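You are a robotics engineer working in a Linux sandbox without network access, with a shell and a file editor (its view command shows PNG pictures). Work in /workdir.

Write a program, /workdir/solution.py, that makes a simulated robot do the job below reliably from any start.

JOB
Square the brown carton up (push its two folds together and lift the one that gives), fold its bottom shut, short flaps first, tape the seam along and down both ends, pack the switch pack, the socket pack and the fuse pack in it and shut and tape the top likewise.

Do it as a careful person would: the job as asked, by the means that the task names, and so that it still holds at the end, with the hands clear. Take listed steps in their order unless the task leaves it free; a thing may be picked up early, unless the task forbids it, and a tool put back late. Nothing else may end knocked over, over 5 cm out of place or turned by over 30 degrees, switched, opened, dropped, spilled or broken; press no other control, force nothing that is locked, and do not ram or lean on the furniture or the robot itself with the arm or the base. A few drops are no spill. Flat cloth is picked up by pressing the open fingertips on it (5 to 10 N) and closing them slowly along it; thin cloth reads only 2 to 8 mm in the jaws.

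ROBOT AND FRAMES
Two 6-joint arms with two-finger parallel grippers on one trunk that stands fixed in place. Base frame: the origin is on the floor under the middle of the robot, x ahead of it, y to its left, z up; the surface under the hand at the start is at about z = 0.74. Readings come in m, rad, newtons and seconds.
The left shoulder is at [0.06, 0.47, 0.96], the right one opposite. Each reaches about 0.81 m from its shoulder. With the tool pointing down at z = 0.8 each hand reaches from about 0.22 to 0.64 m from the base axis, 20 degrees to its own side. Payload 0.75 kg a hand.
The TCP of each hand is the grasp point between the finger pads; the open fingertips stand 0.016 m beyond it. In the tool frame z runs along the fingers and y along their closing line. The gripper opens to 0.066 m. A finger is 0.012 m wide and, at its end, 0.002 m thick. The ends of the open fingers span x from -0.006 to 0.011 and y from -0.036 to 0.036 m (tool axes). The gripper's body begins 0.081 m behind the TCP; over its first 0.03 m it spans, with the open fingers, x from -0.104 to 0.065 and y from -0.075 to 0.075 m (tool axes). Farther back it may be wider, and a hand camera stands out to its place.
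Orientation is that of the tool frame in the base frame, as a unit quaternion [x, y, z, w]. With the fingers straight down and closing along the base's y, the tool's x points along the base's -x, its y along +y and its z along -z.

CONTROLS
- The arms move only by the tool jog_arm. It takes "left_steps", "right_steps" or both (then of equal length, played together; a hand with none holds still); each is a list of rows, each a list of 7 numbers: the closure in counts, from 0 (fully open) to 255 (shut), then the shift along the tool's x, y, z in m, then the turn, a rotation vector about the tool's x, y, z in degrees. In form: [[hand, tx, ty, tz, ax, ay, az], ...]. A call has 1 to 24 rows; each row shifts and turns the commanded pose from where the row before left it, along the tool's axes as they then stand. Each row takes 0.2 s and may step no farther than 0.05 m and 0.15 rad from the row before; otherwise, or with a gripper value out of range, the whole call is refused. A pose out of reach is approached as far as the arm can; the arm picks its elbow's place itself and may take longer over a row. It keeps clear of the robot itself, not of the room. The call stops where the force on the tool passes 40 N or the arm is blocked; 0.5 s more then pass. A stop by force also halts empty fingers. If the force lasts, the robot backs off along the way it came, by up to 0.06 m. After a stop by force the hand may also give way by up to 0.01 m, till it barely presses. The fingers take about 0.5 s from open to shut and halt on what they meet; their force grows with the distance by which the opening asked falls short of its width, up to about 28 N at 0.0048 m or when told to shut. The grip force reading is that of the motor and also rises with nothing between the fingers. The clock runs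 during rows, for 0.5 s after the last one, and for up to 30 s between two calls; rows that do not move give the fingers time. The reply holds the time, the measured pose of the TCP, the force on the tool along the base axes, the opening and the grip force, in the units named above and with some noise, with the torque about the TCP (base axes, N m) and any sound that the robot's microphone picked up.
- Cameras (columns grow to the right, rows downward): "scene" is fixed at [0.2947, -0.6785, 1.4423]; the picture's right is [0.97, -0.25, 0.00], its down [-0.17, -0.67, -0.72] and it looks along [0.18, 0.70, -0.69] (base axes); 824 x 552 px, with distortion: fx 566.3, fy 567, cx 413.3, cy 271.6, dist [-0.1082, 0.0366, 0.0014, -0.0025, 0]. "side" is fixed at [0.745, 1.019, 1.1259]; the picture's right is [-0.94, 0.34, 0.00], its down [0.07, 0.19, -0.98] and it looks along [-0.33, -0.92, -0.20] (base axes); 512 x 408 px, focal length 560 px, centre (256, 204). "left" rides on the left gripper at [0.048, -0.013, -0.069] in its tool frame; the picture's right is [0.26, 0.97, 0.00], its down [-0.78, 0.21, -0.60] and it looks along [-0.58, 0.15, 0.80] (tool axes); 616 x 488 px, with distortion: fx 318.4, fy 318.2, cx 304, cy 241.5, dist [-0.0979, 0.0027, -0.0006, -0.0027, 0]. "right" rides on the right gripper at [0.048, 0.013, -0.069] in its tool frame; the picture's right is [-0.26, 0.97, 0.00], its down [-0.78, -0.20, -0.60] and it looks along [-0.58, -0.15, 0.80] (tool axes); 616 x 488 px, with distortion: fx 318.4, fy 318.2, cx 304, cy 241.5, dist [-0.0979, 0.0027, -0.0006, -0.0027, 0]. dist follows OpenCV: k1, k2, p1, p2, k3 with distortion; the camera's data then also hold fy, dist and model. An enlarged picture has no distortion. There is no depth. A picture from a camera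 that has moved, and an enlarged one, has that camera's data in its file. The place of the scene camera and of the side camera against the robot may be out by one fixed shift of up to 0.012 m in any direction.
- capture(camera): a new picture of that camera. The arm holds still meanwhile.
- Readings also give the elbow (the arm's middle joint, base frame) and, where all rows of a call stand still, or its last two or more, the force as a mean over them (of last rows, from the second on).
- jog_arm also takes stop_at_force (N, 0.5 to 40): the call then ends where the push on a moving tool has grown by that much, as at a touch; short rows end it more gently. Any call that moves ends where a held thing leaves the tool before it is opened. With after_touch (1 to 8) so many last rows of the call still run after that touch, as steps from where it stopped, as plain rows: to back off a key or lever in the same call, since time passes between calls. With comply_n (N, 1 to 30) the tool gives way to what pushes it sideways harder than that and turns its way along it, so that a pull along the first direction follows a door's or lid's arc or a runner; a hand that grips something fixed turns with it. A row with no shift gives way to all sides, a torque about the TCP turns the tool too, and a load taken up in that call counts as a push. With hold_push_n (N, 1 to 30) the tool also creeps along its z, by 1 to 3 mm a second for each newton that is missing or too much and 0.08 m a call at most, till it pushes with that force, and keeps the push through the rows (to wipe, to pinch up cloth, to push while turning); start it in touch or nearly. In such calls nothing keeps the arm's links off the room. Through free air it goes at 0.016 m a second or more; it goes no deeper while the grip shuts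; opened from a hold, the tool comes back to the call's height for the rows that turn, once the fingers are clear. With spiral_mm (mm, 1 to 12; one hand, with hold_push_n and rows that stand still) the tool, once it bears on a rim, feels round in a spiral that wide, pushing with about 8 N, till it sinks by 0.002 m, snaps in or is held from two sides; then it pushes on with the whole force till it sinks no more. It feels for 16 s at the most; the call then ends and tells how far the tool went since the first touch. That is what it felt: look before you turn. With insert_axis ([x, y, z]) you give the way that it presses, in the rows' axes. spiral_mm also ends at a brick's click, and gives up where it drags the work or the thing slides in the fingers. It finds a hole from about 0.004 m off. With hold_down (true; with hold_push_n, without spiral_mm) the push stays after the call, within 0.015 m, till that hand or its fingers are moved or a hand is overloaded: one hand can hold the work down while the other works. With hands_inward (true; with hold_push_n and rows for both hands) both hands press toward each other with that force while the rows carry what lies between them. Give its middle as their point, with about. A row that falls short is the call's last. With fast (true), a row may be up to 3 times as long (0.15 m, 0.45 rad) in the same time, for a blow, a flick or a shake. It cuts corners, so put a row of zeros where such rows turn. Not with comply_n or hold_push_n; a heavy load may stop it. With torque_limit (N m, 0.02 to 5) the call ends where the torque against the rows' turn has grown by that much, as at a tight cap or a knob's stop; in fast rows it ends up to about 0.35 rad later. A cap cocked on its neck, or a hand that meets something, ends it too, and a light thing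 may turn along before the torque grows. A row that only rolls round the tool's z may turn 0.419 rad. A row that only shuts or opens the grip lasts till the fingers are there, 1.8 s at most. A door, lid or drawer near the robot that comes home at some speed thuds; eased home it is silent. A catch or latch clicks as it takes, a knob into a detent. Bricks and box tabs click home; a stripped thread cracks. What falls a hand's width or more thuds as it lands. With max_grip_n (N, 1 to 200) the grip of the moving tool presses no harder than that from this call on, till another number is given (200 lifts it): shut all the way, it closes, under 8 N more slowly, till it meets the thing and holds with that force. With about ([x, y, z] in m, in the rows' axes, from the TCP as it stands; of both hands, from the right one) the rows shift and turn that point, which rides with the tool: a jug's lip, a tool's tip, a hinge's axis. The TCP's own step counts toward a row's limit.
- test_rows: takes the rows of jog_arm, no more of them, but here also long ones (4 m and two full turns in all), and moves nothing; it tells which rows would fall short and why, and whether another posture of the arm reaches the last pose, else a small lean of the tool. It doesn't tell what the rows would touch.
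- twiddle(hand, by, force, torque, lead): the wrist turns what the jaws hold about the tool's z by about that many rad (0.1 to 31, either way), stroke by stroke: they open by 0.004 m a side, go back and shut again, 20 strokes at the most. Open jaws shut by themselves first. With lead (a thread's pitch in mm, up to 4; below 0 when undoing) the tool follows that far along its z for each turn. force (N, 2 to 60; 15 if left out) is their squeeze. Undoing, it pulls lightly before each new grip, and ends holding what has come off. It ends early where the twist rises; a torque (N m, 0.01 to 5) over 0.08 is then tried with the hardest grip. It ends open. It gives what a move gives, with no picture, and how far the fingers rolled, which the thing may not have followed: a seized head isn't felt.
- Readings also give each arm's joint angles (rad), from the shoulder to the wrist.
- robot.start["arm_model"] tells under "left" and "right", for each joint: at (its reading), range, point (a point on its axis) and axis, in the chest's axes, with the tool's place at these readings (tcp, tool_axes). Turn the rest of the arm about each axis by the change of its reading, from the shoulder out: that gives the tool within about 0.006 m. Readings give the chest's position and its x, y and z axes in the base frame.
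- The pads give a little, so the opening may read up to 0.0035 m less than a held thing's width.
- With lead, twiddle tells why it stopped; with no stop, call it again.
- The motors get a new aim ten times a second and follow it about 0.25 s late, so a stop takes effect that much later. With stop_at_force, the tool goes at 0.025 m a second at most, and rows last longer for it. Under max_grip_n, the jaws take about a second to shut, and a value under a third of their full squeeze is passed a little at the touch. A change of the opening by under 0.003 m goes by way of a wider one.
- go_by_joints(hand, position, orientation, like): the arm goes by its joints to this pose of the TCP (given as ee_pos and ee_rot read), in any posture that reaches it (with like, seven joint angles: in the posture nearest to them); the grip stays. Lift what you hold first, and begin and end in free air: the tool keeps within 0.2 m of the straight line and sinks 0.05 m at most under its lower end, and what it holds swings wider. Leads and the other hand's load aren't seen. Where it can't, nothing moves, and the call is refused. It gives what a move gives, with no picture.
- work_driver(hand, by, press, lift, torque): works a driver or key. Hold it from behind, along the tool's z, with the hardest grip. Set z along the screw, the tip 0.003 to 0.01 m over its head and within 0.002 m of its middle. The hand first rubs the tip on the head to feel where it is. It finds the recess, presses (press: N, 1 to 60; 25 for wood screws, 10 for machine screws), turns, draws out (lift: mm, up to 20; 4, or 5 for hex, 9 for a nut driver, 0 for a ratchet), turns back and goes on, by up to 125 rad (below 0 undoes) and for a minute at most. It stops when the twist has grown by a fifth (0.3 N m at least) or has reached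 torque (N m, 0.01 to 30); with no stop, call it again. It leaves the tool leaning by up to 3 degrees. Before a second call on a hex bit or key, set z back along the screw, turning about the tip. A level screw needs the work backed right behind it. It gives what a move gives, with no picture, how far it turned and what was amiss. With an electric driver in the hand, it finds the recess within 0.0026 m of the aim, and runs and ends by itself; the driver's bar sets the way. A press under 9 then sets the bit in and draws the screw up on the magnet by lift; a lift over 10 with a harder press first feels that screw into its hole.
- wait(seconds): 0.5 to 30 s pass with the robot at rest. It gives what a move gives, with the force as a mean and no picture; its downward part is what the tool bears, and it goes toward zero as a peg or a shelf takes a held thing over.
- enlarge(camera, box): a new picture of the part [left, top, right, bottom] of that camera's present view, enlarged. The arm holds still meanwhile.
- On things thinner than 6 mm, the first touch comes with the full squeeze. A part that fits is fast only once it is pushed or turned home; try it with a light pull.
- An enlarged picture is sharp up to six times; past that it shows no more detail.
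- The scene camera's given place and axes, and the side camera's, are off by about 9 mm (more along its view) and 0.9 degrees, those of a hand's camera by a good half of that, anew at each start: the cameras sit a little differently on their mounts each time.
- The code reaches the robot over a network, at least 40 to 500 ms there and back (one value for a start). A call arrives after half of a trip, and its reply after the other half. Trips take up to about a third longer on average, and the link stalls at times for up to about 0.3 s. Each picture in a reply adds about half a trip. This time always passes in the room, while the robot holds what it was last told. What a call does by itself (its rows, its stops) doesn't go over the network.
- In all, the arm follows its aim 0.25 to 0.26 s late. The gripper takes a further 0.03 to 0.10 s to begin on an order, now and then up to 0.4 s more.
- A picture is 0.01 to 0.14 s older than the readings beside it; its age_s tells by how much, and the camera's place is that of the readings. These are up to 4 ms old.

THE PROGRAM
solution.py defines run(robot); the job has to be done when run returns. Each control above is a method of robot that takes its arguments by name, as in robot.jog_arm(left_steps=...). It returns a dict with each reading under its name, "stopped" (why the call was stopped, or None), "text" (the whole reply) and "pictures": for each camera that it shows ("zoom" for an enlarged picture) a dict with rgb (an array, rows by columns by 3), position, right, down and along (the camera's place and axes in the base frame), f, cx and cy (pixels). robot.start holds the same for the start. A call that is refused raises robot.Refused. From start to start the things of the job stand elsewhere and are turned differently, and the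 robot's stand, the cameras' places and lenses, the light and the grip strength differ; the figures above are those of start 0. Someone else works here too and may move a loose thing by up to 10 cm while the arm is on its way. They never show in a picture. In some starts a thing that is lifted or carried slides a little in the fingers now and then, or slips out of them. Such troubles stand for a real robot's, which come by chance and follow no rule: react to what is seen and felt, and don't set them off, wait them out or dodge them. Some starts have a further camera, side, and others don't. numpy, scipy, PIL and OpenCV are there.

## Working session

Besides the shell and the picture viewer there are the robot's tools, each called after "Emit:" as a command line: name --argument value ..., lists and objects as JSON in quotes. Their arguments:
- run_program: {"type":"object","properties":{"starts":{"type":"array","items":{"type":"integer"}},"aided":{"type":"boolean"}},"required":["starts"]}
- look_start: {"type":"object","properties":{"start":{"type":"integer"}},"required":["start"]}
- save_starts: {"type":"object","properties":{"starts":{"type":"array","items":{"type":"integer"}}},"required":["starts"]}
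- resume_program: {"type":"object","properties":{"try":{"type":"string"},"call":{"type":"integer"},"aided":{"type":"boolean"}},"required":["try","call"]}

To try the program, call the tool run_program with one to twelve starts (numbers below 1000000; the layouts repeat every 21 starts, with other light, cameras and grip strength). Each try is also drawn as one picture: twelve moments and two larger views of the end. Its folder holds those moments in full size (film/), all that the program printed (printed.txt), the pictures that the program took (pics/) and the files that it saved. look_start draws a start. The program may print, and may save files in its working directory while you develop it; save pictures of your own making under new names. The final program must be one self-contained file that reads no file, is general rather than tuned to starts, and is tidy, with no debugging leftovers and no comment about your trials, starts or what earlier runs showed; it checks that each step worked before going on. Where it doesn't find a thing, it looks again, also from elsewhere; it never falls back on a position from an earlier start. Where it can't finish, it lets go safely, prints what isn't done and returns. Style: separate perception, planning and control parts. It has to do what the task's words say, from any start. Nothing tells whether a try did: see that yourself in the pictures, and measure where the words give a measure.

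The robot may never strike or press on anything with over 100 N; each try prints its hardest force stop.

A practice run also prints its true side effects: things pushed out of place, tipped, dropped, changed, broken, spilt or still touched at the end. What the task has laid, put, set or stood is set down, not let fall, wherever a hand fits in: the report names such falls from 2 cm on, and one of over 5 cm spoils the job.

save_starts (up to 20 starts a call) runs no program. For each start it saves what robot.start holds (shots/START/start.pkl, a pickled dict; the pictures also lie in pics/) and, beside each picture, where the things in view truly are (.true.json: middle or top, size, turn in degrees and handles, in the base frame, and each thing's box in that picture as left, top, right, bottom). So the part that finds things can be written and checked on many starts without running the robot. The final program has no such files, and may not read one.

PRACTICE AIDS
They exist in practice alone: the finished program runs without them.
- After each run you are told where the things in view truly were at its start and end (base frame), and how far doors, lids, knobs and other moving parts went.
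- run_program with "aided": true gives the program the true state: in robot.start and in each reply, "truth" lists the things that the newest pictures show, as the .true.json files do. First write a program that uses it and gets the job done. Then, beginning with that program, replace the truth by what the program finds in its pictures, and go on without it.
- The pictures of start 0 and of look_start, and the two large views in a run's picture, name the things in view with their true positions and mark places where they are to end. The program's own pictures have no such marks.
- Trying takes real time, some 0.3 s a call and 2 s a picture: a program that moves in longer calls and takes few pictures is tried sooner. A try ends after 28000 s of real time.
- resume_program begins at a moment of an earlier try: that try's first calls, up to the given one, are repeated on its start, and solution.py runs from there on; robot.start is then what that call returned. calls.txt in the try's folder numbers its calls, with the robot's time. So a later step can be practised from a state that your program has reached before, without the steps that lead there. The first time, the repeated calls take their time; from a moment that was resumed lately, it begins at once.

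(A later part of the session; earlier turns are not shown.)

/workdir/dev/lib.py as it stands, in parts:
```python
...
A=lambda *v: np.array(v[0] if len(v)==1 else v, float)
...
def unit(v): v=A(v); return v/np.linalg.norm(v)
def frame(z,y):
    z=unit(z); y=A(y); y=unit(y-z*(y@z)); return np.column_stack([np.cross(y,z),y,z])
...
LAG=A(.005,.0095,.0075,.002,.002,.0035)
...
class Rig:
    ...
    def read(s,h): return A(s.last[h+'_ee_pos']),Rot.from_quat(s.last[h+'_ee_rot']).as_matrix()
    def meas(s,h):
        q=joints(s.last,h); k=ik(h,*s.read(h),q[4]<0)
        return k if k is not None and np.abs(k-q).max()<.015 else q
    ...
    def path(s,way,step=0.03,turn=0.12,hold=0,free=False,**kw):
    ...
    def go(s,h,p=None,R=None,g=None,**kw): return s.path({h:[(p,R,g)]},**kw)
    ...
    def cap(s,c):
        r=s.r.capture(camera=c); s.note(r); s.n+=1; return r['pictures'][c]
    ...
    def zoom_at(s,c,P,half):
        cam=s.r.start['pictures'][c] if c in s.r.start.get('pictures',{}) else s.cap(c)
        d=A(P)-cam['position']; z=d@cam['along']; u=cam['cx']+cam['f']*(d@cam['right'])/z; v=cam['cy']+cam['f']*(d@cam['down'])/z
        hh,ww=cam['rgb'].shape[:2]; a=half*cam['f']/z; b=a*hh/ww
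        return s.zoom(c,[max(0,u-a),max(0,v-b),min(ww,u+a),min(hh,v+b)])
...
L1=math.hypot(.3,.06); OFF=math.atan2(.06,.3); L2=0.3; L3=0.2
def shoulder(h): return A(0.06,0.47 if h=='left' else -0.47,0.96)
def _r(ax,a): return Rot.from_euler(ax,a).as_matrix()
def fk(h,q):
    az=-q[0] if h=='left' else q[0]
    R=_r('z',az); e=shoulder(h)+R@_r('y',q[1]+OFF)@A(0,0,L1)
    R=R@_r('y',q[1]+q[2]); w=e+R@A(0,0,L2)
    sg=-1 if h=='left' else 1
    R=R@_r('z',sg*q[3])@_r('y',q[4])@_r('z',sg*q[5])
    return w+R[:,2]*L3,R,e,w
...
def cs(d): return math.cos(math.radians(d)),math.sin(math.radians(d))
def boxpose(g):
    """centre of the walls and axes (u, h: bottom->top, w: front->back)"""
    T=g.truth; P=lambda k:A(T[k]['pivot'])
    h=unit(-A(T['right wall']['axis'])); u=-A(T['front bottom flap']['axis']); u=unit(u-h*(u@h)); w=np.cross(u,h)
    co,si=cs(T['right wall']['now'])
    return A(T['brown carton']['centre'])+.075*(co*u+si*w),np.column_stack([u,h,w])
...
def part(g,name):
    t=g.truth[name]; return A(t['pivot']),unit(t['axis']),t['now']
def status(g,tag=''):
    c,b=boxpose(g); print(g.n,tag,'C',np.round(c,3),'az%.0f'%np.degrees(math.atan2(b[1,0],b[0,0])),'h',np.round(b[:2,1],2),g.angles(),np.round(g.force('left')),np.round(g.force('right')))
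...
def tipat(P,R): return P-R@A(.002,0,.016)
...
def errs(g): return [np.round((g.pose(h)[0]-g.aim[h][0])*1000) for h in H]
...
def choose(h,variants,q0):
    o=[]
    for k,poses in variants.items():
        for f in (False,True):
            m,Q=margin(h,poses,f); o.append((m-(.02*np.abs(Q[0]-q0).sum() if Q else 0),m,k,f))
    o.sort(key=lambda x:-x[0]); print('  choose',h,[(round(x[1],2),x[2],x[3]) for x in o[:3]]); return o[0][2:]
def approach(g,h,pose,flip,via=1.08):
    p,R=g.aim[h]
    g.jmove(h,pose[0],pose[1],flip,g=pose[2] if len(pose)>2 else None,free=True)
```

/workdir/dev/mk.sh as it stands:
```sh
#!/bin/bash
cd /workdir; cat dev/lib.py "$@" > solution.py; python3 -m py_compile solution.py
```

```bash
cd /workdir; cat dev/lib.py
```

```text
import numpy as np, math, pickle
from scipy.spatial.transform import Rotation as Rot
np.set_printoptions(precision=4, suppress=True, linewidth=160)
A=lambda *v: np.array(v[0] if len(v)==1 else v, float)
def rx(d): return Rot.from_euler('x',d,degrees=True).as_matrix()
def ry(d): return Rot.from_euler('y',d,degrees=True).as_matrix()
def rz(d): return Rot.from_euler('z',d,degrees=True).as_matrix()
DOWN=np.diag([-1.,1.,-1.])
def unit(v): v=A(v); return v/np.linalg.norm(v)
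def frame(z,y):
    z=unit(z); y=A(y); y=unit(y-z*(y@z)); return np.column_stack([np.cross(y,z),y,z])
def rotvec(R): return Rot.from_matrix(R).as_rotvec()
def expm(v): return Rot.from_rotvec(v).as_matrix()
H=('left','right')
LAG=A(.005,.0095,.0075,.002,.002,.0035)
OFFS={'left':np.radians([1.8,.25,.05,-5.3,.72,2.7]),'right':np.radians([-.95,.15,-.05,2.52,1.5,-.2])}
def wrap(q): return (q+math.pi)%(2*math.pi)-math.pi
def solve(h,p,R,flip):
    q=ik(h,p,R,flip)
    return None if q is None else wrap(q-OFFS[h])
def inlim(q,m=.02): return bool(((q>LIM[:,0]+m)&(q<LIM[:,1]-m)).all())
def near(h,p,R,q0):
    best=None
    for f in (False,True):
        q=solve(h,p,R,f)
        if q is None: return None
        c=np.abs(q-q0).sum()
        if best is None or c<best[0]: best=(c,q,inlim(q))
    return best[1:] 
def tfk(h,q): return fk(h,q+OFFS[h])[:2]
class Rig:
    def __init__(s,robot):
        s.r=robot; s.last=robot.start; s.truth={}; s.note(robot.start)
        s.cmd={}; s.aim={}; s.q={}; s.sgn={h:np.zeros(6) for h in H}
        for h in H: s.sync(h)
        s.grip={h:255 if s.last[h+'_finger_force']>10 else int(round(255*(1-min(1,s.last[h+'_grip_width']/0.066)))) for h in H}
        s.n=0
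    def read(s,h): return A(s.last[h+'_ee_pos']),Rot.from_quat(s.last[h+'_ee_rot']).as_matrix()
    def meas(s,h):
        q=joints(s.last,h); k=ik(h,*s.read(h),q[4]<0)
        return k if k is not None and np.abs(k-q).max()<.015 else q
    def sync(s,h):
        s.cmd[h]=s.read(h); s.q[h]=s.meas(h); s.aim[h]=s.pose(h); s.sgn[h]=np.zeros(6)
    def note(s,r):
        if 'left_ee_pos' in r: s.last=r
        t=r.get('truth')
        if t:
            for x in (t['things'] if isinstance(t,dict) else t): s.truth[x['name'].replace('brown carton ','')]=x
    def pose(s,h): return tfk(h,s.meas(h))
    def force(s,h): return A(s.last[h+'_contact_force'])
    def path(s,way,step=0.03,turn=0.12,hold=0,free=False,**kw):
        aims={h:[] for h in way}
        cur={h:s.aim[h]+(s.grip[h],) for h in way}
        for k in range(len(next(iter(way.values())))):
            n=1; tg={}
            for h in way:
                w=way[h][k]; p0,R0,g0=cur[h]
                p=p0 if w[0] is None else A(w[0]); R=R0 if len(w)<2 or w[1] is None else w[1]; g=g0 if len(w)<3 or w[2] is None else w[2]
                tg[h]=(p,R,g)
                n=max(n,math.ceil(np.linalg.norm(p-p0)/step-1e-9),math.ceil(np.linalg.norm(rotvec(R0.T@R))/turn-1e-9))
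            for h in way:
                p0,R0,g0=cur[h]; p,R,g=tg[h]; rv=rotvec(R0.T@R)
                for i in range(1,n+1): aims[h].append((p0+(p-p0)*i/n,R0@expm(rv*i/n),g))
                cur[h]=tg[h]
        Q={}
        for h in way:
            q0=s.q[h]; Q[h]=[]; warned=False
            for p,R,g in aims[h]:
                qa=near(h,p,R,q0)
                if qa is None or not qa[1] or np.abs(qa[0]-q0).max()>1.2:
                    if not warned: print('  UNREACH',h,p,None if qa is None else np.round(np.degrees(qa[0])),np.round(np.degrees(q0)))
                    warned=True
                else: q0=qa[0]
                Q[h].append((q0,g))
        return s.play(Q,hold,free,**kw)
    def play(s,Q,hold=0,free=False,**kw):
        rows={}; cmds={}; sg={}
        for h in Q:
            Q[h]+=[Q[h][-1]]*hold
            q0=s.q[h]; sn=s.sgn[h].copy(); pc,Rc=s.cmd[h]; rows[h]=[]; cmds[h]=[]; sg[h]=[]
            for q,g in Q[h]:
                sn=np.clip(sn+(q-q0)/.0007,-1,1); q0=q
                p1,R1=fk(h,q+LAG*sn)[:2]
                d=Rc.T@(p1-pc); v=rotvec(Rc.T@R1); d*=min(1,.049/max(1e-9,np.linalg.norm(d))); v*=min(1,.149/max(1e-9,np.linalg.norm(v)))
                rows[h].append([int(g)]+list(map(float,d))+list(map(float,np.degrees(v))))
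                pc,Rc=pc+Rc@d,Rc@expm(v); cmds[h].append((pc,Rc)); sg[h].append(sn)
        N=len(next(iter(rows.values())))
        for a in range(0,N,24):
            r=s.r.jog_arm(**{h+'_steps':rows[h][a:a+24] for h in Q},**kw); s.note(r); s.n+=1
            i=min(N,a+24)-1
            for h in Q:
                s.cmd[h]=cmds[h][i]; s.q[h],s.grip[h]=Q[h][i]; s.aim[h]=tfk(h,s.q[h]); s.sgn[h]=sg[h][i]
            if r['stopped']:
                print('  STOP',r['stopped'])
                for h in H: s.sync(h)
                return r
        for h in Q:
            if ('hold_push_n' in kw and 'hands_inward' not in kw) or 'comply_n' in kw: s.sync(h)
            if free: s.settle(h)
        return r
    def settle(s,h,tol=.004):
        e=s.pose(h)[0]-s.aim[h][0]; er=np.linalg.norm(rotvec(s.pose(h)[1].T@s.aim[h][1]))
        if np.linalg.norm(e)>tol or er>.025:
            q=s.q[h]; p,R=fk(h,q+LAG*np.clip((q-s.meas(h))/.003,-1,1))[:2]
            try: r=s.r.go_by_joints(hand=h,position=list(map(float,p)),orientation=list(map(float,Rot.from_matrix(R).as_quat())),like=list(map(float,np.insert(q,2,0))))
            except s.r.Refused as x: print('  refused',x); s.sync(h); return
            s.note(r); s.n+=1; s.cmd[h]=(p,R); print('  settle',h,np.round(e*1000),np.round((s.pose(h)[0]-s.aim[h][0])*1000))
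    def jline(s,tg,**kw):
        """tg: {hand:(q,grip)}"""
        n=1
        for h,(q,g) in tg.items():
            L=[fk(h,s.q[h]+(q-s.q[h])*k/20) for k in range(21)]
            n=max(n,math.ceil(20*max(max(np.linalg.norm(a[0]-b[0])/.04,np.linalg.norm(rotvec(a[1].T@b[1]))/.125) for a,b in zip(L,L[1:]))),math.ceil(np.abs(q-s.q[h]).max()/.15))
        return s.play({h:[(s.q[h]+(q-s.q[h])*(i+1)/n,s.grip[h] if g is None else g) for i in range(n)] for h,(q,g) in tg.items()},**kw)
    def jmove(s,h,p,R,flip=False,g=None,**kw):
        q1=solve(h,p,R,flip); q0=s.q[h]
        if not inlim(q1): print('  LIMIT',h,np.round(np.degrees(q1)))
        if q1[4]*q0[4]<0:
            m=(q0+q1)/2; m[4]=np.sign(q0[4])*.25; s.jline({h:(m.copy(),g)}); m[4]*=-1; s.jline({h:(m,g)})
        s.jline({h:(q1,g)},**kw)
        if np.abs(joints(s.last,h)-q1).max()>.2: print('  posture',joints(s.last,h),q1)
    def gun(s):
        t=s.truth['red tape gun']; return f"gun c{t['centre']} h{t.get('handles')} yaw{t.get('yaw')} tilt{t['tilt']}"
    def go(s,h,p=None,R=None,g=None,**kw): return s.path({h:[(p,R,g)]},**kw)
    def both(s,l,r,**kw): return s.path({'left':[l],'right':[r]},**kw)
    def show(s,h,tag=''):
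        p,R=s.pose(h); pc,Rc=s.aim[h]
        print(f"[{s.n}] {tag} {h[0]} p{p} e{np.round((p-pc)*1000,1)} er{np.round(np.degrees(rotvec(R@Rc.T)),1)} F{s.force(h)} w{s.last[h+'_grip_width']} g{s.last[h+'_finger_force']}")
    def cap(s,c):
        r=s.r.capture(camera=c); s.note(r); s.n+=1; return r['pictures'][c]
    def zoom(s,c,box):
        r=s.r.enlarge(camera=c,box=[int(b) for b in box]); s.note(r); s.n+=1; return r['pictures']['zoom']
    def zoom_at(s,c,P,half):
        cam=s.r.start['pictures'][c] if c in s.r.start.get('pictures',{}) else s.cap(c)
        d=A(P)-cam['position']; z=d@cam['along']; u=cam['cx']+cam['f']*(d@cam['right'])/z; v=cam['cy']+cam['f']*(d@cam['down'])/z
        hh,ww=cam['rgb'].shape[:2]; a=half*cam['f']/z; b=a*hh/ww
        return s.zoom(c,[max(0,u-a),max(0,v-b),min(ww,u+a),min(hh,v+b)])
    def angles(s):
        return ' '.join(f"{''.join(w[0] for w in k.split())}={v['now']:.0f}" for k,v in sorted(s.truth.items()) if 'now' in v and k not in('back wall','left wall') and abs(v['now'])>.6)
    def carton(s):
        t=s.truth['brown carton']; return f"c{t['centre']} yaw{t.get('yaw')} tilt{t['tilt']} "+s.angles()
LIM=np.array([[-3.054,3.054],[-1.815,1.2217],[0.035,3.107],[-3.054,3.054],[-1.8326,2.199],[-3.054,3.054]])
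L1=math.hypot(.3,.06); OFF=math.atan2(.06,.3); L2=0.3; L3=0.2
def shoulder(h): return A(0.06,0.47 if h=='left' else -0.47,0.96)
def _r(ax,a): return Rot.from_euler(ax,a).as_matrix()
def fk(h,q):
    az=-q[0] if h=='left' else q[0]
    R=_r('z',az); e=shoulder(h)+R@_r('y',q[1]+OFF)@A(0,0,L1)
    R=R@_r('y',q[1]+q[2]); w=e+R@A(0,0,L2)
    sg=-1 if h=='left' else 1
    R=R@_r('z',sg*q[3])@_r('y',q[4])@_r('z',sg*q[5])
    return w+R[:,2]*L3,R,e,w
def ik(h,p,R,flip=False):
    w=A(p)-R[:,2]*L3-shoulder(h); az=math.atan2(w[1],w[0]); r=math.hypot(w[0],w[1]); d=np.linalg.norm(w)
    c=(d*d-L1*L1-L2*L2)/(2*L1*L2)
    if abs(c)>1: return None
    b=math.acos(c); a=math.atan2(r,w[2])-math.atan2(L2*math.sin(b),L1+L2*c)
    M=(_r('z',az)@_r('y',a+b)).T@R
    q5=math.acos(np.clip(M[2,2],-1,1)); q4=math.atan2(M[1,2],M[0,2]); q6=math.atan2(M[2,1],-M[2,0])
    if flip: q5=-q5; q4=(q4+2*math.pi)%(2*math.pi)-math.pi; q6=(q6+2*math.pi)%(2*math.pi)-math.pi
    sg=-1 if h=='left' else 1
    return A(sg*az,a-OFF,b+OFF,sg*q4,q5,sg*q6)
def joints(r,h): return np.delete(A(r[h+'_joint angles']),2)
Z=A(0,0,1)
def cs(d): return math.cos(math.radians(d)),math.sin(math.radians(d))
def boxpose(g):
    """centre of the walls and axes (u, h: bottom->top, w: front->back)"""
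    T=g.truth; P=lambda k:A(T[k]['pivot'])
    h=unit(-A(T['right wall']['axis'])); u=-A(T['front bottom flap']['axis']); u=unit(u-h*(u@h)); w=np.cross(u,h)
    co,si=cs(T['right wall']['now'])
    return A(T['brown carton']['centre'])+.075*(co*u+si*w),np.column_stack([u,h,w])
def plan_ok(h,poses,q0,verbose=True):
    out=[]
    for p,R in poses:
        qa=near(h,p,R,q0)
        if qa is None: out.append(None); print('  none',h,p); continue
        q0=qa[0]; out.append(qa)
        if verbose: print('  ',h[0],np.round(np.degrees(q0)),qa[1])
    return out
def part(g,name):
    t=g.truth[name]; return A(t['pivot']),unit(t['axis']),t['now']
def status(g,tag=''):
    c,b=boxpose(g); print(g.n,tag,'C',np.round(c,3),'az%.0f'%np.degrees(math.atan2(b[1,0],b[0,0])),'h',np.round(b[:2,1],2),g.angles(),np.round(g.force('left')),np.round(g.force('right')))
def inward(g,name):
    P,ax,now=part(g,name); n=unit(np.cross(ax,Z)); return P,n
def tipat(P,R): return P-R@A(.002,0,.016)
def counts(g): return int(round(255*(1-min(1,g/.066))))
def flap_pose(P,n,R0,th,lam,gap,r):
    ax=np.cross(Z,n); M=expm(ax*math.radians(lam)); F=expm(ax*math.radians(th)); R=M@R0
    tipo=P+F@(r*Z-.0035*n)
    return tipo+M@n*max(gap,.0035)/2-R@A(.002,0,.016),R,(255 if gap==0 else counts(gap))

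def clamp(h,sy,C,B,t1,t2,gap,op=.066):
    u,hh,w=B.T; n=u if h=='left' else -u
    R=frame(n,sy*w); R=expm(np.cross(n,-w)*math.radians(t1))@expm(np.cross(n,-Z)*math.radians(t2))@R
    return C-n*gap+op/2*w-R@A(.002,sy*op/2,.016),R,counts(op)
def errs(g): return [np.round((g.pose(h)[0]-g.aim[h][0])*1000) for h in H]
def dense(poses,turn=.1,step=.03):
    o=[poses[0][:2]]
    for a,b in zip(poses,poses[1:]):
        rv=rotvec(a[1].T@b[1]); n=max(1,math.ceil(np.linalg.norm(rv)/turn),math.ceil(np.linalg.norm(b[0]-a[0])/step))
        o+=[(a[0]+(b[0]-a[0])*i/n,a[1]@expm(rv*i/n)) for i in range(1,n+1)]
    return o
def margin(h,poses,flip):
    q=solve(h,*poses[0][:2],flip); m=1; Q=[]
    if q is None: return -9,Q
    for p,R in dense(poses):
        qa=near(h,p,R,q)
        if qa is None: return -5,Q
        m=min(m,(qa[0]-LIM[:,0]).min(),(LIM[:,1]-qa[0]).min(),.6-np.abs(qa[0]-q).max(),.4); q=qa[0]; Q.append(q)
    return m,Q
def choose(h,variants,q0):
    o=[]
    for k,poses in variants.items():
        for f in (False,True):
            m,Q=margin(h,poses,f); o.append((m-(.02*np.abs(Q[0]-q0).sum() if Q else 0),m,k,f))
    o.sort(key=lambda x:-x[0]); print('  choose',h,[(round(x[1],2),x[2],x[3]) for x in o[:3]]); return o[0][2:]
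def approach(g,h,pose,flip,via=1.08):
    p,R=g.aim[h]
    g.jmove(h,pose[0],pose[1],flip,g=pose[2] if len(pose)>2 else None,free=True)
```

```bash
cd /workdir; cat dev/e20.py; cat dev/calmod.py; cat dev/e15.py; tail -8 runs/035_start19/calls.txt; cat dev/mont.py; cat dev/e6.py dev/e7.py
```

```text
def run(robot):
    g=Rig(robot); g.cap('scene'); status(g)
    C,B=boxpose(g); u=B[:,0]; C0=C; C=C+.01*Z
    C1=A(.38,-.09,C[2]+.11); Bs=[expm(-u*math.radians(f))@B for f in (30,60,90)]
    B2=rz(-45-np.degrees(math.atan2(u[1],u[0])))@Bs[-1]; C2=A(.38,-.09,.74+.126); G=.1135
    K=[[(C+.14*Z,B,20,0,.16)],[(C,B,20,0,.13)],[(C,B,20,0,G)],[(C+.04*Z,B,15,0,G),(C1,B,0,0,G)],[(C1,b,0,0,G) for b in Bs],[(C2+.04*Z,B2,0,30,G)],[(C2-.002*Z,B2,0,30,G)],[(C2,B2,0,30,.135)],[(C2+.12*Z,B2,0,35,.14)]]
    SY={}
    for h in H:
        SY[h],f=choose(h,{sy:[clamp(h,sy,*k) for ks in K for k in ks] for sy in(1,-1)},g.q[h])
        approach(g,h,clamp(h,SY[h],*K[0][0]),f)
    def go(keys,**kw):
        g.path({h:[clamp(h,SY[h],*k) for k in keys] for h in H},**kw); status(g); print('    ',errs(g))
    hi=dict(hands_inward=True,hold_push_n=3)
    go(K[1],free=True); go(K[2],step=.008); go(K[2],hold=8,**hi)
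    go(K[3],**hi); go(K[4],**hi); go(K[5],**hi); go(K[6],step=.008,**hi); go(K[7],step=.01); go(K[8],free=True)
    g.zoom_at('scene',C+.05*Z,.28)
import sys,pickle
exec(open('/workdir/dev/lib.py').read())
from scipy.optimize import least_squares
def chain(h,q):
    sg=-1 if h=='left' else 1; s=shoulder(h); ax=[];pt=[]
    R=_r('z',sg*q[0]); ax+=[sg*Z,R[:,1]]; pt+=[s,s]
    e=s+R@_r('y',q[1]+OFF)@A(0,0,L1); ax.append(R[:,1]); pt.append(e)
    R=R@_r('y',q[1]+q[2]); w=e+R@A(0,0,L2); ax.append(sg*R[:,2]); pt.append(w)
    R=R@_r('z',sg*q[3]); ax.append(R[:,1]); pt.append(w)
    R=R@_r('y',q[4]); ax.append(sg*R[:,2]); pt.append(w); R=R@_r('z',sg*q[5])
    ms=[(1,.8,s+.68*(e-s)),(2,.32,e+.35*(w-e)),(3,.41,e+.85*(w-e)),(4,.12,w+.04*R[:,2]),(5,.6,w+.1*R[:,2]-.01*R[:,0])]
    tau=A([sum(np.cross(c-pt[j],-9.81*m*Z)@ax[j] for k,m,c in ms if k>=j) for j in range(6)])
    return ax,pt,tau
for run in sys.argv[1:]:
  D=pickle.load(open(f'/workdir/runs/{run}/fit.pkl','rb'))
  for h in H:
    d=[x for x in D if x[0]==h and x[9]>.6 and x[8]>80]; taus=[chain(h,x[1])[2] for x in d]
    for name,use in (('offs',[0]),('offs+flex',[0,1]),('offs+gsign',[0,2]),('offs+dir',[0,3]),('offs+flex+gsign',[0,1,2]),('all',[0,1,2,3])):
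        def res(x,raw=False):
            X=np.zeros((4,6)); X[use]=x[6:].reshape(-1,6); o=[]
            for (hh,q,pe,Re,p0,R0,p,R,n,good,cov,sg),tau in zip(d,taus):
                dq=X[0]+X[1]*tau+X[2]*np.tanh(tau/.05)+X[3]*sg
                p1,R1=fk(h,q+dq)[:2]; pn,Rn=fk(h,q)[:2]
                Rc=R1@expm(x[:3])@Rn.T@R0; pc=p1+R1@(Rn.T@(p0-pn)+x[3:6])
                e=np.r_[rotvec(R@Rc.T),p-pc]
                o.append(e if raw else np.linalg.solve(np.linalg.cholesky(cov+np.diag([.002**2]*3+[.0007**2]*3)),e))
            return np.array(o) if raw else np.concatenate(o+[x[:3]/.1,x[3:6]/.02,x[6:]/.05])
        s=least_squares(res,np.zeros(6+6*len(use)),loss='soft_l1'); e=res(s.x,True)
        print(run,h,len(d),name,'rms deg %.2f mm %.1f'%(np.degrees(np.median(np.linalg.norm(e[:,:3],axis=1))),1000*np.median(np.linalg.norm(e[:,3:],axis=1))),'cost %.0f'%s.cost)
        if name in('offs','all'): print('   mount',np.round(np.degrees(s.x[:3]),1),np.round(s.x[3:6]*1000,1)); print(np.round(np.degrees(s.x[6:].reshape(-1,6)),2))
def run(robot):
    g=Rig(robot); g.cap('scene'); g.cap('side'); status(g)
    for name,lean in (('left',10),('right',25)):
        P,n=inward(g,name+' bottom flap'); P=P-.00175*n; ax=np.cross(Z,n); s=ax if ax[1]>0 else -ax
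        co,si=cs(lean); R=frame(-Z*co+s*si,n)
        if R[:,0]@s>0: R=frame(-Z*co+s*si,-n)
        def at(th,r,gr=None,**kw):
            M=expm(ax*math.radians(th)); g.go('right',P+M@(r*Z),M@R,gr,**kw); status(g,th)
        g.go('right',g.aim['right'][0]*A(1,1,0)+1.05*Z)
        g.jmove('right',P+.12*Z,R); at(0,.12,40,free=True); print(joints(g.last,'right'))
        at(0,.055,step=.015); at(0,.055,255,max_grip_n=25)
        for th in (10,20,30,40,50,60): at(th,.055,turn=.06)
        g.zoom_at('side',A(.38,-.07,.95),.2); g.cap('right')
        at(40,.055,60); at(35,.12)
    g.zoom_at('scene',A(.38,-.07,.95),.2)
47 106.5 s jog_arm
48 108.6 s jog_arm
49 110.1 s jog_arm
50 112.1 s jog_arm
51 113.2 s go_by_joints
52 114.3 s go_by_joints
53 114.6 s capture
54 115.1 s enlarge
import sys,glob
from PIL import Image, ImageDraw
# mont.py run pattern cols width [start:end]
run=sorted(glob.glob(f'/workdir/runs/{sys.argv[1]}*'))[-1] if sys.argv[1]!='last' else sorted(glob.glob('/workdir/runs/*'),key=lambda s:int(s.split('/')[-1].split('_')[0]))[-1]
fs=sorted(sum([glob.glob(f'{run}/pics/*{p}*.png') for p in sys.argv[2].split(',')],[]))
cols=int(sys.argv[3]); w=int(sys.argv[4])
if len(sys.argv)>5:
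    if ':' in sys.argv[5]: fs=fs[slice(*[int(x) if x else None for x in sys.argv[5].split(':')])]
    else: fs=[fs[int(i)] for i in sys.argv[5].split(',')]
ims=[Image.open(f) for f in fs]
ims=[i.resize((w,int(i.height*w/i.width)),Image.LANCZOS) for i in ims]
h=max(i.height for i in ims)
out=Image.new('RGB',(w*cols,h*((len(ims)+cols-1)//cols)))
for k,(i,f) in enumerate(zip(ims,fs)):
    ImageDraw.Draw(i).text((3,3),f.split('/')[-1][:-4],fill=(255,255,0)); out.paste(i,((k%cols)*w,(k//cols)*h))
out.save('/workdir/v/a.png'); print(run,len(fs),out.size)
def run(robot):
    g=Rig(robot)
    def tool(inward,tilt,sgn):
        co,si=cs(tilt); return frame(-Z*co+inward*si,sgn*inward)
    def tip(P,R): return P-R@A(0.002,0,0.016)
    W=lambda: g.truth['right wall']['now']
    tl=tr=30; hl=0.002; hr=0.007
    t=g.truth['brown carton']; c=A(t['centre']); c[2]=0.74; u=rz(t['yaw'])@A(1,0,0)
    Lf=c-0.11*u; Rf=c+0.26*u; gr=255; K=c+0.11*u
    RL=tool(u,tl,-1); RR=tool(-u,tr,1)
    g.both((tip(Lf-0.02*u+0.04*Z,RL),RL,gr),(tip(Rf+0.02*u+0.04*Z,RR),RR,gr),free=True)
    g.both((tip(Lf-0.02*u+0.02*Z,RL),RL,gr),(tip(Rf+0.02*u+0.02*Z,RR),RR,gr),free=True); g.show('left'); g.show('right')
    g.both((tip(Lf-0.02*u-0.008*Z,RL),RL),(tip(Rf+0.02*u-0.008*Z,RR),RR),step=0.006)
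    dl,dr=[(g.pose(h)[0]-g.aim[h][0])*Z-0.008*Z for h in H]
    z0={h:g.pose(h)[0][2] for h in H}
    dl=dl+hl*Z; dr=dr+hr*Z
    for k,(a,th,tl) in enumerate(((-.012,2,30),(0.004,2,30),(0.012,2,30),(0.02,4,30),(0.026,6,30),(0.028,9,30),(0.028,13,30),(.024,18,30),(.02,25,33),(.015,35,37),(.012,50,42),(.01,70,47),(.01,90,50),(.01,105,55),(.01,90,55),(.01,75,55),(.01,60,55),(.0,45,55),(-.02,30,55))):
        co,si=cs(th); P=K+0.15*co*u+(0.15*si-0.0052)*Z; d=unit(Lf-P); RL=tool(u,tl,-1)
        g.both((tip(Lf+a*u+dl,RL),RL),(tip(P+a*d+dr,RR),RR),step=0.006)
        print(th,g.carton(),g.force('left'),g.force('right'),[np.round((g.pose(h)[0]-g.aim[h][0])*1000) for h in H])
        if th in (25,70,105): g.zoom_at('side',c+0.05*Z,0.25)
        if g.last['stopped']: break
    g.both((tip(Lf-0.04*u+.02*Z,RL),RL),(tip(Rf+0.03*u+0.12*Z,RR),RR)); print(g.carton())
    robot.wait(seconds=10);g.zoom_at('side',c+0.05*Z,0.25); print(g.carton())
def run(robot):
    g=Rig(robot); print(g.carton())
    t=g.truth['brown carton']; c=A(t['centre']); c[2]=0.74; u=rz(t['yaw'])@A(1,0,0); v=np.cross(Z,u)
    pl,RL=g.pose('left'); pr,RR=g.pose('right')
    g.both((pl,RL),(pr-0.01*Z-0.006*u,RR),step=.005); print(g.carton())
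    g.both((pl-0.04*u,RL),(pr-0.02*Z-0.012*u,RR),step=.008); print(g.carton())
    g.path({'left':[(pl-0.08*u+0.01*Z,RL),(pl-0.12*u+0.15*Z,RL)]}); print(g.carton())
    for k in range(5):
        g.go('right',pr-(0.04+0.02*k)*Z-0.012*u,step=.005); print(g.carton(),g.force('right'))
    g.zoom_at('side',c+0.05*Z,0.25)
    for k in range(5):
        g.go('right',pr-(0.09-0.035*k)*Z-0.012*u,step=.005); print(g.carton(),g.force('right'))
    g.note(robot.wait(seconds=20)); print(g.carton())
    g.zoom_at('side',c+0.05*Z,0.25)
```

View /workdir/start0/pics/000_scene.png

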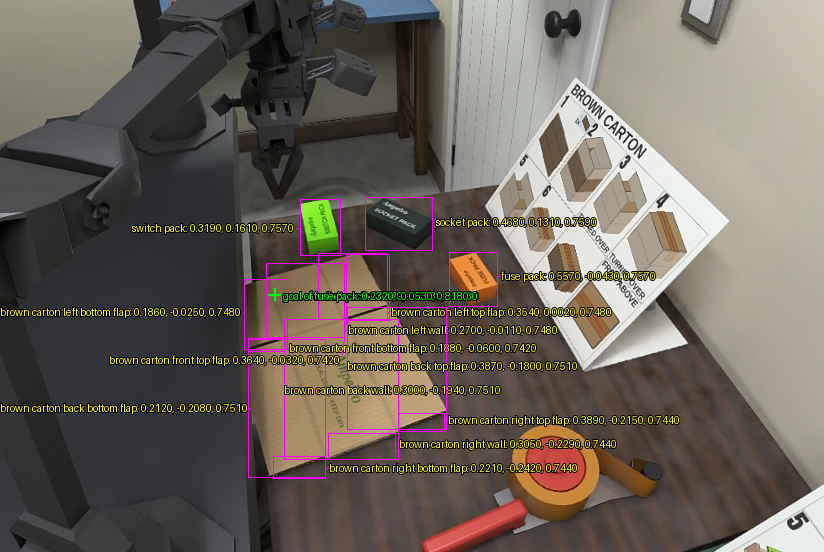

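```bash
cd /workdir; python3 - <<'E'
s=open('dev/lib.py').read()
s=s.replace("LAG=A(.005,.0095,.0075,.002,.002,.0035)","LAG=A(.0045,.011,.009,.003,.003,.005)\nSAG=A(0,-.0026,-.003,-.014,-.014,0)")
s=s.replace("p1,R1=fk(h,q+LAG*sn)[:2]","p1,R1=fk(h,q+LAG*sn+SAG*gravity(h,q))[:2]")
s=s.replace("q=s.q[h]; p,R=fk(h,q+LAG*np.clip((q-s.meas(h))/.003,-1,1))[:2]","q=s.q[h]; p,R=fk(h,q+SAG*gravity(h,q)+LAG*np.clip((q-s.meas(h))/.003,-1,1))[:2]")
s=s.replace("def _r(ax,a): return Rot.from_euler(ax,a).as_matrix()","""def _r(ax,a):
    c,s=math.cos(a),math.sin(a)
    return np.array([[c,-s,0],[s,c,0],[0,0,1]] if ax=='z' else [[c,0,s],[0,1,0],[-s,0,c]])
def gravity(h,q):
    sg=-1 if h=='left' else 1; s=shoulder(h); ax=[];pt=[]
    R=_r('z',sg*q[0]); ax+=[sg*Z,R[:,1]]; pt+=[s,s]
    e=s+R@_r('y',q[1]+OFF)@A(0,0,L1); ax.append(R[:,1]); pt.append(e)
    R=R@_r('y',q[1]+q[2]); w=e+R@A(0,0,L2); ax.append(sg*R[:,2]); pt.append(w)
    R=R@_r('z',sg*q[3]); ax.append(R[:,1]); pt.append(w)
    R=R@_r('y',q[4]); ax.append(sg*R[:,2]); pt.append(w); R=R@_r('z',sg*q[5])
    ms=[(1,.8,s+.68*(e-s)),(2,.32,e+.35*(w-e)),(3,.41,e+.85*(w-e)),(4,.12,w+.04*R[:,2]),(5,.6,w+.1*R[:,2]-.01*R[:,0])]
    return A([sum(-9.81*m*((c-pt[j])[1]*ax[j][0]-(c-pt[j])[0]*ax[j][1]) for k,m,c in ms if k>=j) for j in range(6)])""")
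open('dev/lib.py','w').write(s)
E
cat > dev/e22.py <<'E'
def run(robot):
    g=Rig(robot); g.cap('scene'); status(g)
    C,B=boxpose(g); u=B[:,0]; w=B[:,2]
    print(g.truth['left bottom flap'],g.truth['right bottom flap'],g.truth['front bottom flap'])
    PN={}
    for h in H:
        P,ax,now=part(g,h+' bottom flap'); PN[h]=P
    mid=(PN['left']+PN['right'])/2; d=unit((PN['right']-PN['left'])*A(1,1,0))
    def pose(h,sy,th,r,tilt,gr=255,off=.0035+.002):
        n=d if h=='left' else -d; co,si=cs(tilt); R=frame(-Z*co+n*si,sy*n)
        c,s=cs(th); tip=PN[h]+r*(c*Z+s*n)+off*(s*Z-c*n)
        return tipat(tip,R),R,gr
    K=[[(0,.12,25,255,.03)],[(0,.055,25,255,.02)],[(0,.055,25)],[(15,.055,25)],[(30,.055,25)],[(45,.055,25)],[(60,.055,22)],[(75,.055,18)],[(90,.055,15)],[(105,.055,12)],[(120,.055,10)],[(90,.055,15)],[(60,.055,22)],[(20,.1,25)]]
    SY={}
    for h in H:
        SY[h],f=choose(h,{sy:[pose(h,sy,*k) for ks in K for k in ks] for sy in(1,-1)},g.q[h])
        approach(g,h,pose(h,SY[h],*K[0][0]),f)
    for i,ks in enumerate(K[1:]):
        g.path({h:[pose(h,SY[h],*k) for k in ks] for h in H},step=.01,free=i==0); status(g,ks[-1][0]); print('    ',errs(g))
        if i in(1,5,9): g.zoom_at('scene',C+.05*Z,.22)
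    g.zoom_at('scene',C+.05*Z,.22)
E
dev/mk.sh dev/e22.py
```

```text
(no output)
```

Emit:
resume_program --try "035_start19" --call 52 --aided true

```text
start 19: the program ran to its end; ended at 150 s after 28 calls; force stops 0; side effects: none; picture: runs/037_start19/film.png
truly, at the start (base frame, m): brown carton middle [0.363, -0.089, 0.742], turned -87.0 degrees; switch pack middle [0.452, 0.159, 0.757], turned -175.0 degrees; brown carton inside top [0.318, -0.091, 0.818], turned -87.0 degrees; socket pack middle [0.61, 0.132, 0.759], turned 118.0 degrees; fuse pack middle [0.63, -0.096, 0.757], turned 72.0 degrees; brown carton back wall middle [0.371, -0.238, 0.751], turned to 178.0 degrees (shut 90.0, open 0.0); brown carton right wall middle [0.373, -0.274, 0.744], turned to 2.0 degrees (shut 90.0, open 0.0); brown carton back bottom flap middle [0.282, -0.243, 0.751], turned to 0.0 degrees (shut 90.0, open 0.0); brown carton back top flap middle [0.46, -0.234, 0.751], turned to 0.0 degrees (shut 90.0, open 0.0); brown carton right bottom flap middle [0.288, -0.278, 0.744], turned to -0.0 degrees (shut 90.0, open 0.0); brown carton right top flap middle [0.458, -0.269, 0.744], turned to -0.0 degrees (shut 90.0, open 0.0); brown carton left wall middle [0.361, -0.054, 0.748], turned to 2.0 degrees (shut 90.0, open 0.0); brown carton front bottom flap middle [0.274, -0.094, 0.742], turned to 0.0 degrees (shut 90.0, open 0.0); brown carton front top flap middle [0.452, -0.084, 0.742], turned to 0.0 degrees (shut 90.0, open 0.0); brown carton left bottom flap middle [0.276, -0.058, 0.748], turned to 0.0 degrees (shut 90.0, open 0.0); brown carton left top flap middle [0.446, -0.049, 0.748], turned to 0.0 degrees (shut 90.0, open 0.0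)
truly, at the end (base frame, m): brown carton middle [0.329, -0.159, 0.866], turned -42.0 degrees; switch pack middle [0.452, 0.159, 0.757], turned -175.0 degrees; brown carton inside top [0.38, -0.102, 0.911], turned -42.0 degrees; socket pack middle [0.61, 0.132, 0.759], turned 118.0 degrees; fuse pack middle [0.63, -0.096, 0.757], turned 72.0 degrees; brown carton left bottom flap middle [0.323, -0.052, 0.932], turned to 60.7 degrees (shut 90.0, open 0.0); brown carton right bottom flap middle [0.442, -0.155, 0.932], turned to 60.1 degrees (shut 90.0, open 0.0); brown carton front bottom flap middle [0.328, -0.16, 0.955], turned to -1.5 degrees (shut 90.0, open 0.0); brown carton back bottom flap middle [0.437, -0.048, 0.955], turned to -1.5 degrees (shut 90.0, open 0.0); brown carton left wall middle [0.299, -0.029, 0.866], turned to 87.5 degrees (shut 90.0, open 0.0); brown carton right wall middle [0.466, -0.178, 0.866], turned to 87.5 degrees (shut 90.0, open 0.0); brown carton back wall middle [0.436, -0.049, 0.866], turned to 92.5 degrees (shut 90.0, open 0.0); brown carton left top flap middle [0.3, -0.03, 0.782], turned to 1.2 degrees (shut 90.0, open 0.0); brown carton right top flap middle [0.466, -0.179, 0.782], turned to -1.3 degrees (shut 90.0, open 0.0); brown carton front top flap middle [0.329, -0.159, 0.778], turned to -0.3 degrees (shut 90.0, open 0.0); brown carton back top flap middle [0.435, -0.05, 0.778], turned to 2.0 degrees (shut 90.0, open 0.0)
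truly, parts that move: brown carton back wall turns from 90 (shut) to 0 (open) degrees: 178 at the start, 87.5 to 178 on the way, 92.5 at the end; brown carton right wall turns from 90 (shut) to 0 (open) degrees: 2 at the start, 2 to 92.5 on the way, 87.5 at the end; brown carton back bottom flap turns from 90 (shut) to 0 (open) degrees: 0 at the start, -1.9 to 0 on the way, -1.5 at the end; brown carton back top flap turns from 90 (shut) to 0 (open) degrees: 0 at the start, -0.2 to 2.6 on the way, 2 at the end; brown carton right bottom flap turns from 90 (shut) to 0 (open) degrees: -0 at the start, -0 to 112.8 on the way, 60.1 at the end; brown carton right top flap turns from 90 (shut) to 0 (open) degrees: -0 at the start, -1.3 to -0 on the way, -1.3 at the end; brown carton left wall turns from 90 (shut) to 0 (open) degrees: 2 at the start, 2 to 92.5 on the way, 87.5 at the end; brown carton front bottom flap turns from 90 (shut) to 0 (open) degrees: 0 at the start, -2.2 to 0.4 on the way, -1.5 at the end
 -1.]
  choose right [(np.float64(0.17), 1, False), (np.float64(0.14), -1, False), (np.float64(-0.22), -1, True)]
  settle right [-0. -4. 17.] [ 0. -1.  5.]
8 0 C [ 0.376 -0.102  0.866] az-42 h [-0. -0.] btf=1 ftf=1 ltf=1 rtf=-1 rw=86 [ 0. -0.  3.] [16.  7.  3.]
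     [array([-0., -0., -0.]), array([ 1., -1., -2.])]
9 0 C [ 0.378 -0.103  0.866] az-42 h [-0. -0.] btf=1 ftf=1 ltf=1 rtf=-1 rw=86 [-5.  8. -2.] [11.  5.  0.]
     [array([-1.,  0.,  1.]), array([ 0.,  1., -1.])]
12 15 C [ 0.38  -0.108  0.866] az-41 h [-0. -0.] btf=1 ftf=1 lbf=8 ltf=1 rbf=6 rtf=-1 rw=86 [-6. 12.  0.] [15.  6.  3.]
     [array([-5., -1.,  1.]), array([ 6., -7., -2.])]
13 30 C [ 0.38  -0.11   0.866] az-41 h [-0. -0.] btf=1 ftf=1 lbf=21 ltf=1 rbf=14 rtf=-1 rw=86 [-8. 12. -0.] [16.  3.  3.]
     [array([-9., -2.,  2.]), array([ 11., -13.,   0.])]
14 45 C [ 0.38  -0.109  0.866] az-41 h [-0. -0.] btf=1 ftf=1 lbf=36 ltf=1 rbf=28 rtf=-1 rw=86 [-9. 13.  0.] [14.  2.  3.]
     [array([-9., -3.,  3.]), array([ 11., -13.,   2.])]
15 60 C [ 0.38  -0.109  0.866] az-41 h [-0. -0.] bbf=-1 btf=1 fbf=-2 ftf=1 lbf=51 ltf=1 rbf=45 rtf=-1 rw=86 [-8. 13.  1.] [14.  3.  5.]
     [array([-9., -4.,  4.]), array([ 10., -11.,   3.])]
18 75 C [ 0.381 -0.109  0.866] az-41 h [-0. -0.] bbf=-2 btf=2 fbf=-2 lbf=63 ltf=1 rbf=61 rtf=-1 rw=86 [-9. 14.  2.] [12.  2.  4.]
     [array([-8., -3.,  8.]), array([10., -9.,  5.])]
19 90 C [ 0.382 -0.108  0.866] az-41 h [-0. -0.] bbf=-2 btf=2 fbf=-2 lbf=77 ltf=1 rbf=77 rtf=-1 rw=87 [-8. 13.  2.] [10.  2.  6.]
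     [array([-5., -4.,  9.]), array([ 9., -8.,  7.])]
20 105 C [ 0.382 -0.108  0.866] az-41 h [-0. -0.] bbf=-2 btf=3 fbf=-2 lbf=94 ltf=1 rbf=97 rtf=-1 rw=87 [-7. 11.  1.] [2. 0. 7.]
     [array([-4., -4.,  9.]), array([ 6., -5.,  4.])]
21 120 C [ 0.381 -0.106  0.866] az-41 h [-0. -0.] bbf=-2 btf=3 fbf=-2 lbf=113 ltf=1 rbf=113 rtf=-1 rw=87 [-2.  1.  4.] [3. 0. 7.]
     [array([-3., -3.,  6.]), array([ 3., -2.,  4.])]
24 90 C [ 0.381 -0.105  0.866] az-42 h [-0. -0.] bbf=-2 btf=2 fbf=-2 lbf=89 ltf=1 rbf=85 rtf=-1 rw=88 [  8. -15.   3.] [ 1.  0. -3.]
     [array([-2., -2., -1.]), array([ 1., -1.,  0.])]
25 60 C [ 0.381 -0.105  0.866] az-42 h [-0. -0.] bbf=-2 btf=2 fbf=-2 lbf=62 ltf=1 rbf=60 rtf=-1 rw=88 [  8. -13.   1.] [-11.  -6.  -2.]
     [array([ 1., -0., -3.]), array([-0., -0., -0.])]
26 20 C [ 0.381 -0.105  0.866] az-42 h [-0. -0.] bbf=-2 btf=2 fbf=-2 lbf=61 ltf=1 rbf=60 rtf=-1 rw=88 [ 1. -2. -4.] [-12.  -7.  -5.]
     [array([ 1., -1., -1.]), array([-2.,  0.,  0.])]
```

```bash
cd /workdir; cat > dev/e23.py <<'E'
def run(robot):
    g=Rig(robot); g.cap('scene'); status(g)
    C,B=boxpose(g); u=B[:,0]; w=B[:,2]
    PN={h:part(g,h+' bottom flap')[0] for h in H}
    print(PN,part(g,'front bottom flap'),part(g,'back bottom flap'))
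    d=unit((PN['right']-PN['left'])*A(1,1,0))
    def pose(h,sy,th,r,tilt,gr=255,off=.0035+.002):
        n=d if h=='left' else -d; co,si=cs(tilt); R=frame(-Z*co+n*si,sy*n)
        c,s=cs(th); tip=PN[h]+r*(c*Z+s*n)+off*(s*Z-c*n)
        return tipat(tip,R),R,gr
    SY={h:np.sign(g.pose(h)[1][:,1]@(d if h=='left' else -d)) for h in H}
    K=[[(60,.055,22),(90,.055,15),(120,.055,10)],[(135,.055,8)],[(145,.055,6)],[(155,.055,4)],[(120,.055,10),(90,.055,15),(60,.055,22),(20,.1,25),(10,.15,25)]]
    for i,ks in enumerate(K):
        g.path({h:[pose(h,SY[h],*k) for k in ks] for h in H},step=.01); status(g,ks[-1][0]); print('    ',errs(g))
        if i in(3,): g.zoom_at('scene',C+.05*Z,.22)
    g.zoom_at('scene',C+.05*Z,.22)
    PN={'left':part(g,'back bottom flap')[0],'right':part(g,'front bottom flap')[0]}
    d=unit((PN['right']-PN['left'])*A(1,1,0))
    K=[[(0,.13,30,255,.03)],[(0,.05,30,255,.02)],[(0,.05,30)],[(15,.05,30)],[(30,.05,30)],[(45,.05,32)],[(60,.05,35)],[(75,.05,38)],[(90,.05,40)],[(100,.05,40)],[(60,.05,35),(20,.1,30)]]
    for h in H:
        SY[h],f=choose(h,{sy:[pose(h,sy,*k) for ks in K for k in ks] for sy in(1,-1)},g.q[h])
        g.go(h,g.aim[h][0]+.05*Z)
        approach(g,h,pose(h,SY[h],*K[0][0]),f)
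    for i,ks in enumerate(K[1:]):
        g.path({h:[pose(h,SY[h],*k) for k in ks] for h in H},step=.01,free=i==0); status(g,ks[-1][0]); print('    ',errs(g))
        if i in(4,8): g.zoom_at('scene',C+.05*Z,.22)
    g.zoom_at('scene',C+.05*Z,.22)
E
dev/mk.sh dev/e23.py; tail -3 runs/037_start19/calls.txt
```

```text
78 148.4 s jog_arm
79 148.8 s capture
80 149.3 s enlarge
```

Emit:
resume_program --try "037_start19" --call 78 --aided true

```text
start 19: the program crashed; ended at 164 s after 11 calls; force stops 0; side effects: none; picture: runs/038_start19/film.png
truly, at the start (base frame, m): brown carton middle [0.363, -0.089, 0.742], turned -87.0 degrees; switch pack middle [0.452, 0.159, 0.757], turned -175.0 degrees; brown carton inside top [0.318, -0.091, 0.818], turned -87.0 degrees; socket pack middle [0.61, 0.132, 0.759], turned 118.0 degrees; fuse pack middle [0.63, -0.096, 0.757], turned 72.0 degrees; brown carton back wall middle [0.371, -0.238, 0.751], turned to 178.0 degrees (shut 90.0, open 0.0); brown carton right wall middle [0.373, -0.274, 0.744], turned to 2.0 degrees (shut 90.0, open 0.0); brown carton back bottom flap middle [0.282, -0.243, 0.751], turned to 0.0 degrees (shut 90.0, open 0.0); brown carton back top flap middle [0.46, -0.234, 0.751], turned to 0.0 degrees (shut 90.0, open 0.0); brown carton right bottom flap middle [0.288, -0.278, 0.744], turned to -0.0 degrees (shut 90.0, open 0.0); brown carton right top flap middle [0.458, -0.269, 0.744], turned to -0.0 degrees (shut 90.0, open 0.0); brown carton left wall middle [0.361, -0.054, 0.748], turned to 2.0 degrees (shut 90.0, open 0.0); brown carton front bottom flap middle [0.274, -0.094, 0.742], turned to 0.0 degrees (shut 90.0, open 0.0); brown carton front top flap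 middle [0.452, -0.084, 0.742], turned to 0.0 degrees (shut 90.0, open 0.0); brown carton left bottom flap middle [0.276, -0.058, 0.748], turned to 0.0 degrees (shut 90.0, open 0.0); brown carton left top flap middle [0.446, -0.049, 0.748], turned to 0.0 degrees (shut 90.0, open 0.0)
truly, at the end (base frame, m): brown carton middle [0.332, -0.161, 0.866], turned -42.0 degrees; switch pack middle [0.452, 0.159, 0.757], turned -175.0 degrees; brown carton inside top [0.384, -0.104, 0.911], turned -42.0 degrees; socket pack middle [0.61, 0.132, 0.759], turned 118.0 degrees; fuse pack middle [0.63, -0.096, 0.757], turned 72.0 degrees; brown carton right bottom flap middle [0.443, -0.155, 0.921], turned to 78.3 degrees (shut 90.0, open 0.0); brown carton back bottom flap middle [0.44, -0.051, 0.955], turned to -1.4 degrees (shut 90.0, open 0.0); brown carton front bottom flap middle [0.332, -0.162, 0.955], turned to -1.4 degrees (shut 90.0, open 0.0); brown carton right wall middle [0.469, -0.181, 0.866], turned to 87.4 degrees (shut 90.0, open 0.0); brown carton left bottom flap middle [0.328, -0.056, 0.928], turned to 66.8 degrees (shut 90.0, open 0.0); brown carton back wall middle [0.44, -0.051, 0.866], turned to 92.6 degrees (shut 90.0, open 0.0); brown carton left wall middle [0.303, -0.032, 0.866], turned to 87.4 degrees (shut 90.0, open 0.0); brown carton right top flap middle [0.47, -0.182, 0.782], turned to -1.2 degrees (shut 90.0, open 0.0); brown carton back top flap middle [0.439, -0.052, 0.778], turned to 1.4 degrees (shut 90.0, open 0.0); brown carton front top flap middle [0.333, -0.161, 0.778], turned to 0.3 degrees (shut 90.0, open 0.0); brown carton left top flap middle [0.303, -0.032, 0.782], turned to 1.2 degrees (shut 90.0, open 0.0)
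truly, parts that move: brown carton back wall turns from 90 (shut) to 0 (open) degrees: 178 at the start, 92.6 to 178 on the way, 92.6 at the end; brown carton right wall turns from 90 (shut) to 0 (open) degrees: 2 at the start, 2 to 87.4 on the way, 87.4 at the end; brown carton back bottom flap turns from 90 (shut) to 0 (open) degrees: 0 at the start, -1.7 to 0 on the way, -1.4 at the end; brown carton back top flap turns from 90 (shut) to 0 (open) degrees: 0 at the start, 0 to 2.4 on the way, 1.4 at the end; brown carton right bottom flap turns from 90 (shut) to 0 (open) degrees: -0 at the start, -0 to 143.4 on the way, 78.3 at the end; brown carton right top flap turns from 90 (shut) to 0 (open) degrees: -0 at the start, -1.3 to -0 on the way, -1.2 at the end; brown carton left wall turns from 90 (shut) to 0 (open) degrees: 2 at the start, 2 to 87.4 on the way, 87.4 at the end; brown carton front bottom flap turns from 90 (shut) to 0 (open) degrees: 0 at the start, -2.1 to 0.4 on the way, -1.4 at the end
1  C [ 0.381 -0.105  0.866] az-42 h [-0. -0.] bbf=-2 btf=2 fbf=-2 lbf=62 ltf=1 rbf=60 rtf=-1 rw=87 [ 2. -2. -3.] [-13.  -7.  -4.]
{'left': array([ 0.299, -0.028,  0.913]), 'right': array([ 0.465, -0.179,  0.913])} (array([ 0.328, -0.158,  0.917]), array([-0.7413,  0.6712,  0.    ]), -1.5) (array([ 0.436, -0.049,  0.917]), array([ 0.7413, -0.6712,  0.    ]), -1.5)
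2 120 C [ 0.382 -0.105  0.866] az-42 h [-0. -0.] bbf=-2 btf=2 fbf=-2 lbf=84 ltf=1 rbf=104 rtf=-1 rw=87 [-8. 13. -1.] [1. 1. 6.]
     [array([ 1., -7., 33.]), array([ 2.,  4., 13.])]
3 135 C [ 0.382 -0.105  0.866] az-42 h [-0. -0.] bbf=-2 btf=2 fbf=-2 lbf=100 ltf=1 rbf=119 rtf=-1 rw=87 [ 1. -1.  3.] [-2.  2.  5.]
     [array([ 3., -7., 29.]), array([ 0.,  7., 12.])]
4 145 C [ 0.383 -0.104  0.866] az-42 h [-0. -0.] bbf=-2 btf=2 fbf=-2 lbf=110 ltf=1 rbf=129 rtf=-1 rw=87 [-5. 11. -0.] [-1.  1.  5.]
     [array([ 3., -5., 29.]), array([-1.,  9., 12.])]
5 155 C [ 0.382 -0.104  0.866] az-42 h [-0. -0.] bbf=-1 btf=2 fbf=-2 lbf=119 ltf=1 rbf=141 rtf=-1 rw=87 [-1.  4.  2.] [-1.  1.  6.]
     [array([ 5., -6., 30.]), array([-1.,  9., 12.])]
8 10 C [ 0.384 -0.107  0.866] az-42 h [-0. -0.] bbf=-1 btf=1 fbf=-1 lbf=67 ltf=1 rbf=78 rtf=-1 rw=87 [-4. 12. -7.] [-14.  -7.  -7.]
     [array([-4.,  1., 25.]), array([ 0., -1., 10.])]
  choose left [(-9, 1, False), (-9, 1, True), (-9, -1, False)]
Traceback (most recent call last):
  File "solution.py", line 255, in run
    approach(g,h,pose(h,SY[h],*K[0][0]),f)
    ~~~~~~~~^^^^^^^^^^^^^^^^^^^^^^^^^^^^^^
  File "solution.py", line 232, in approach
    g.jmove(h,pose[0],pose[1],flip,g=pose[2] if len(pose)>2 else None,free=True)
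    ~~~~~~~^^^^^^^^^^^^^^^^^^^^^^^^^^^^^^^^^^^^^^^^^^^^^^^^^^^^^^^^^^^^^^^^^^^^^
  File "solution.py", line 118, in jmove
    if not inlim(q1): print('  LIMIT',h,np.round(np.degrees(q1)))
           ~~~~~^^^^
  File "solution.py", line 22, in inlim
    def inlim(q,m=.02): return bool(((q>LIM[:,0]+m)&(q<LIM[:,1]-m)).all())
                                      ^^^^^^^^^^^^
TypeError: '<' not supported between instances of 'float' and 'NoneType'
```

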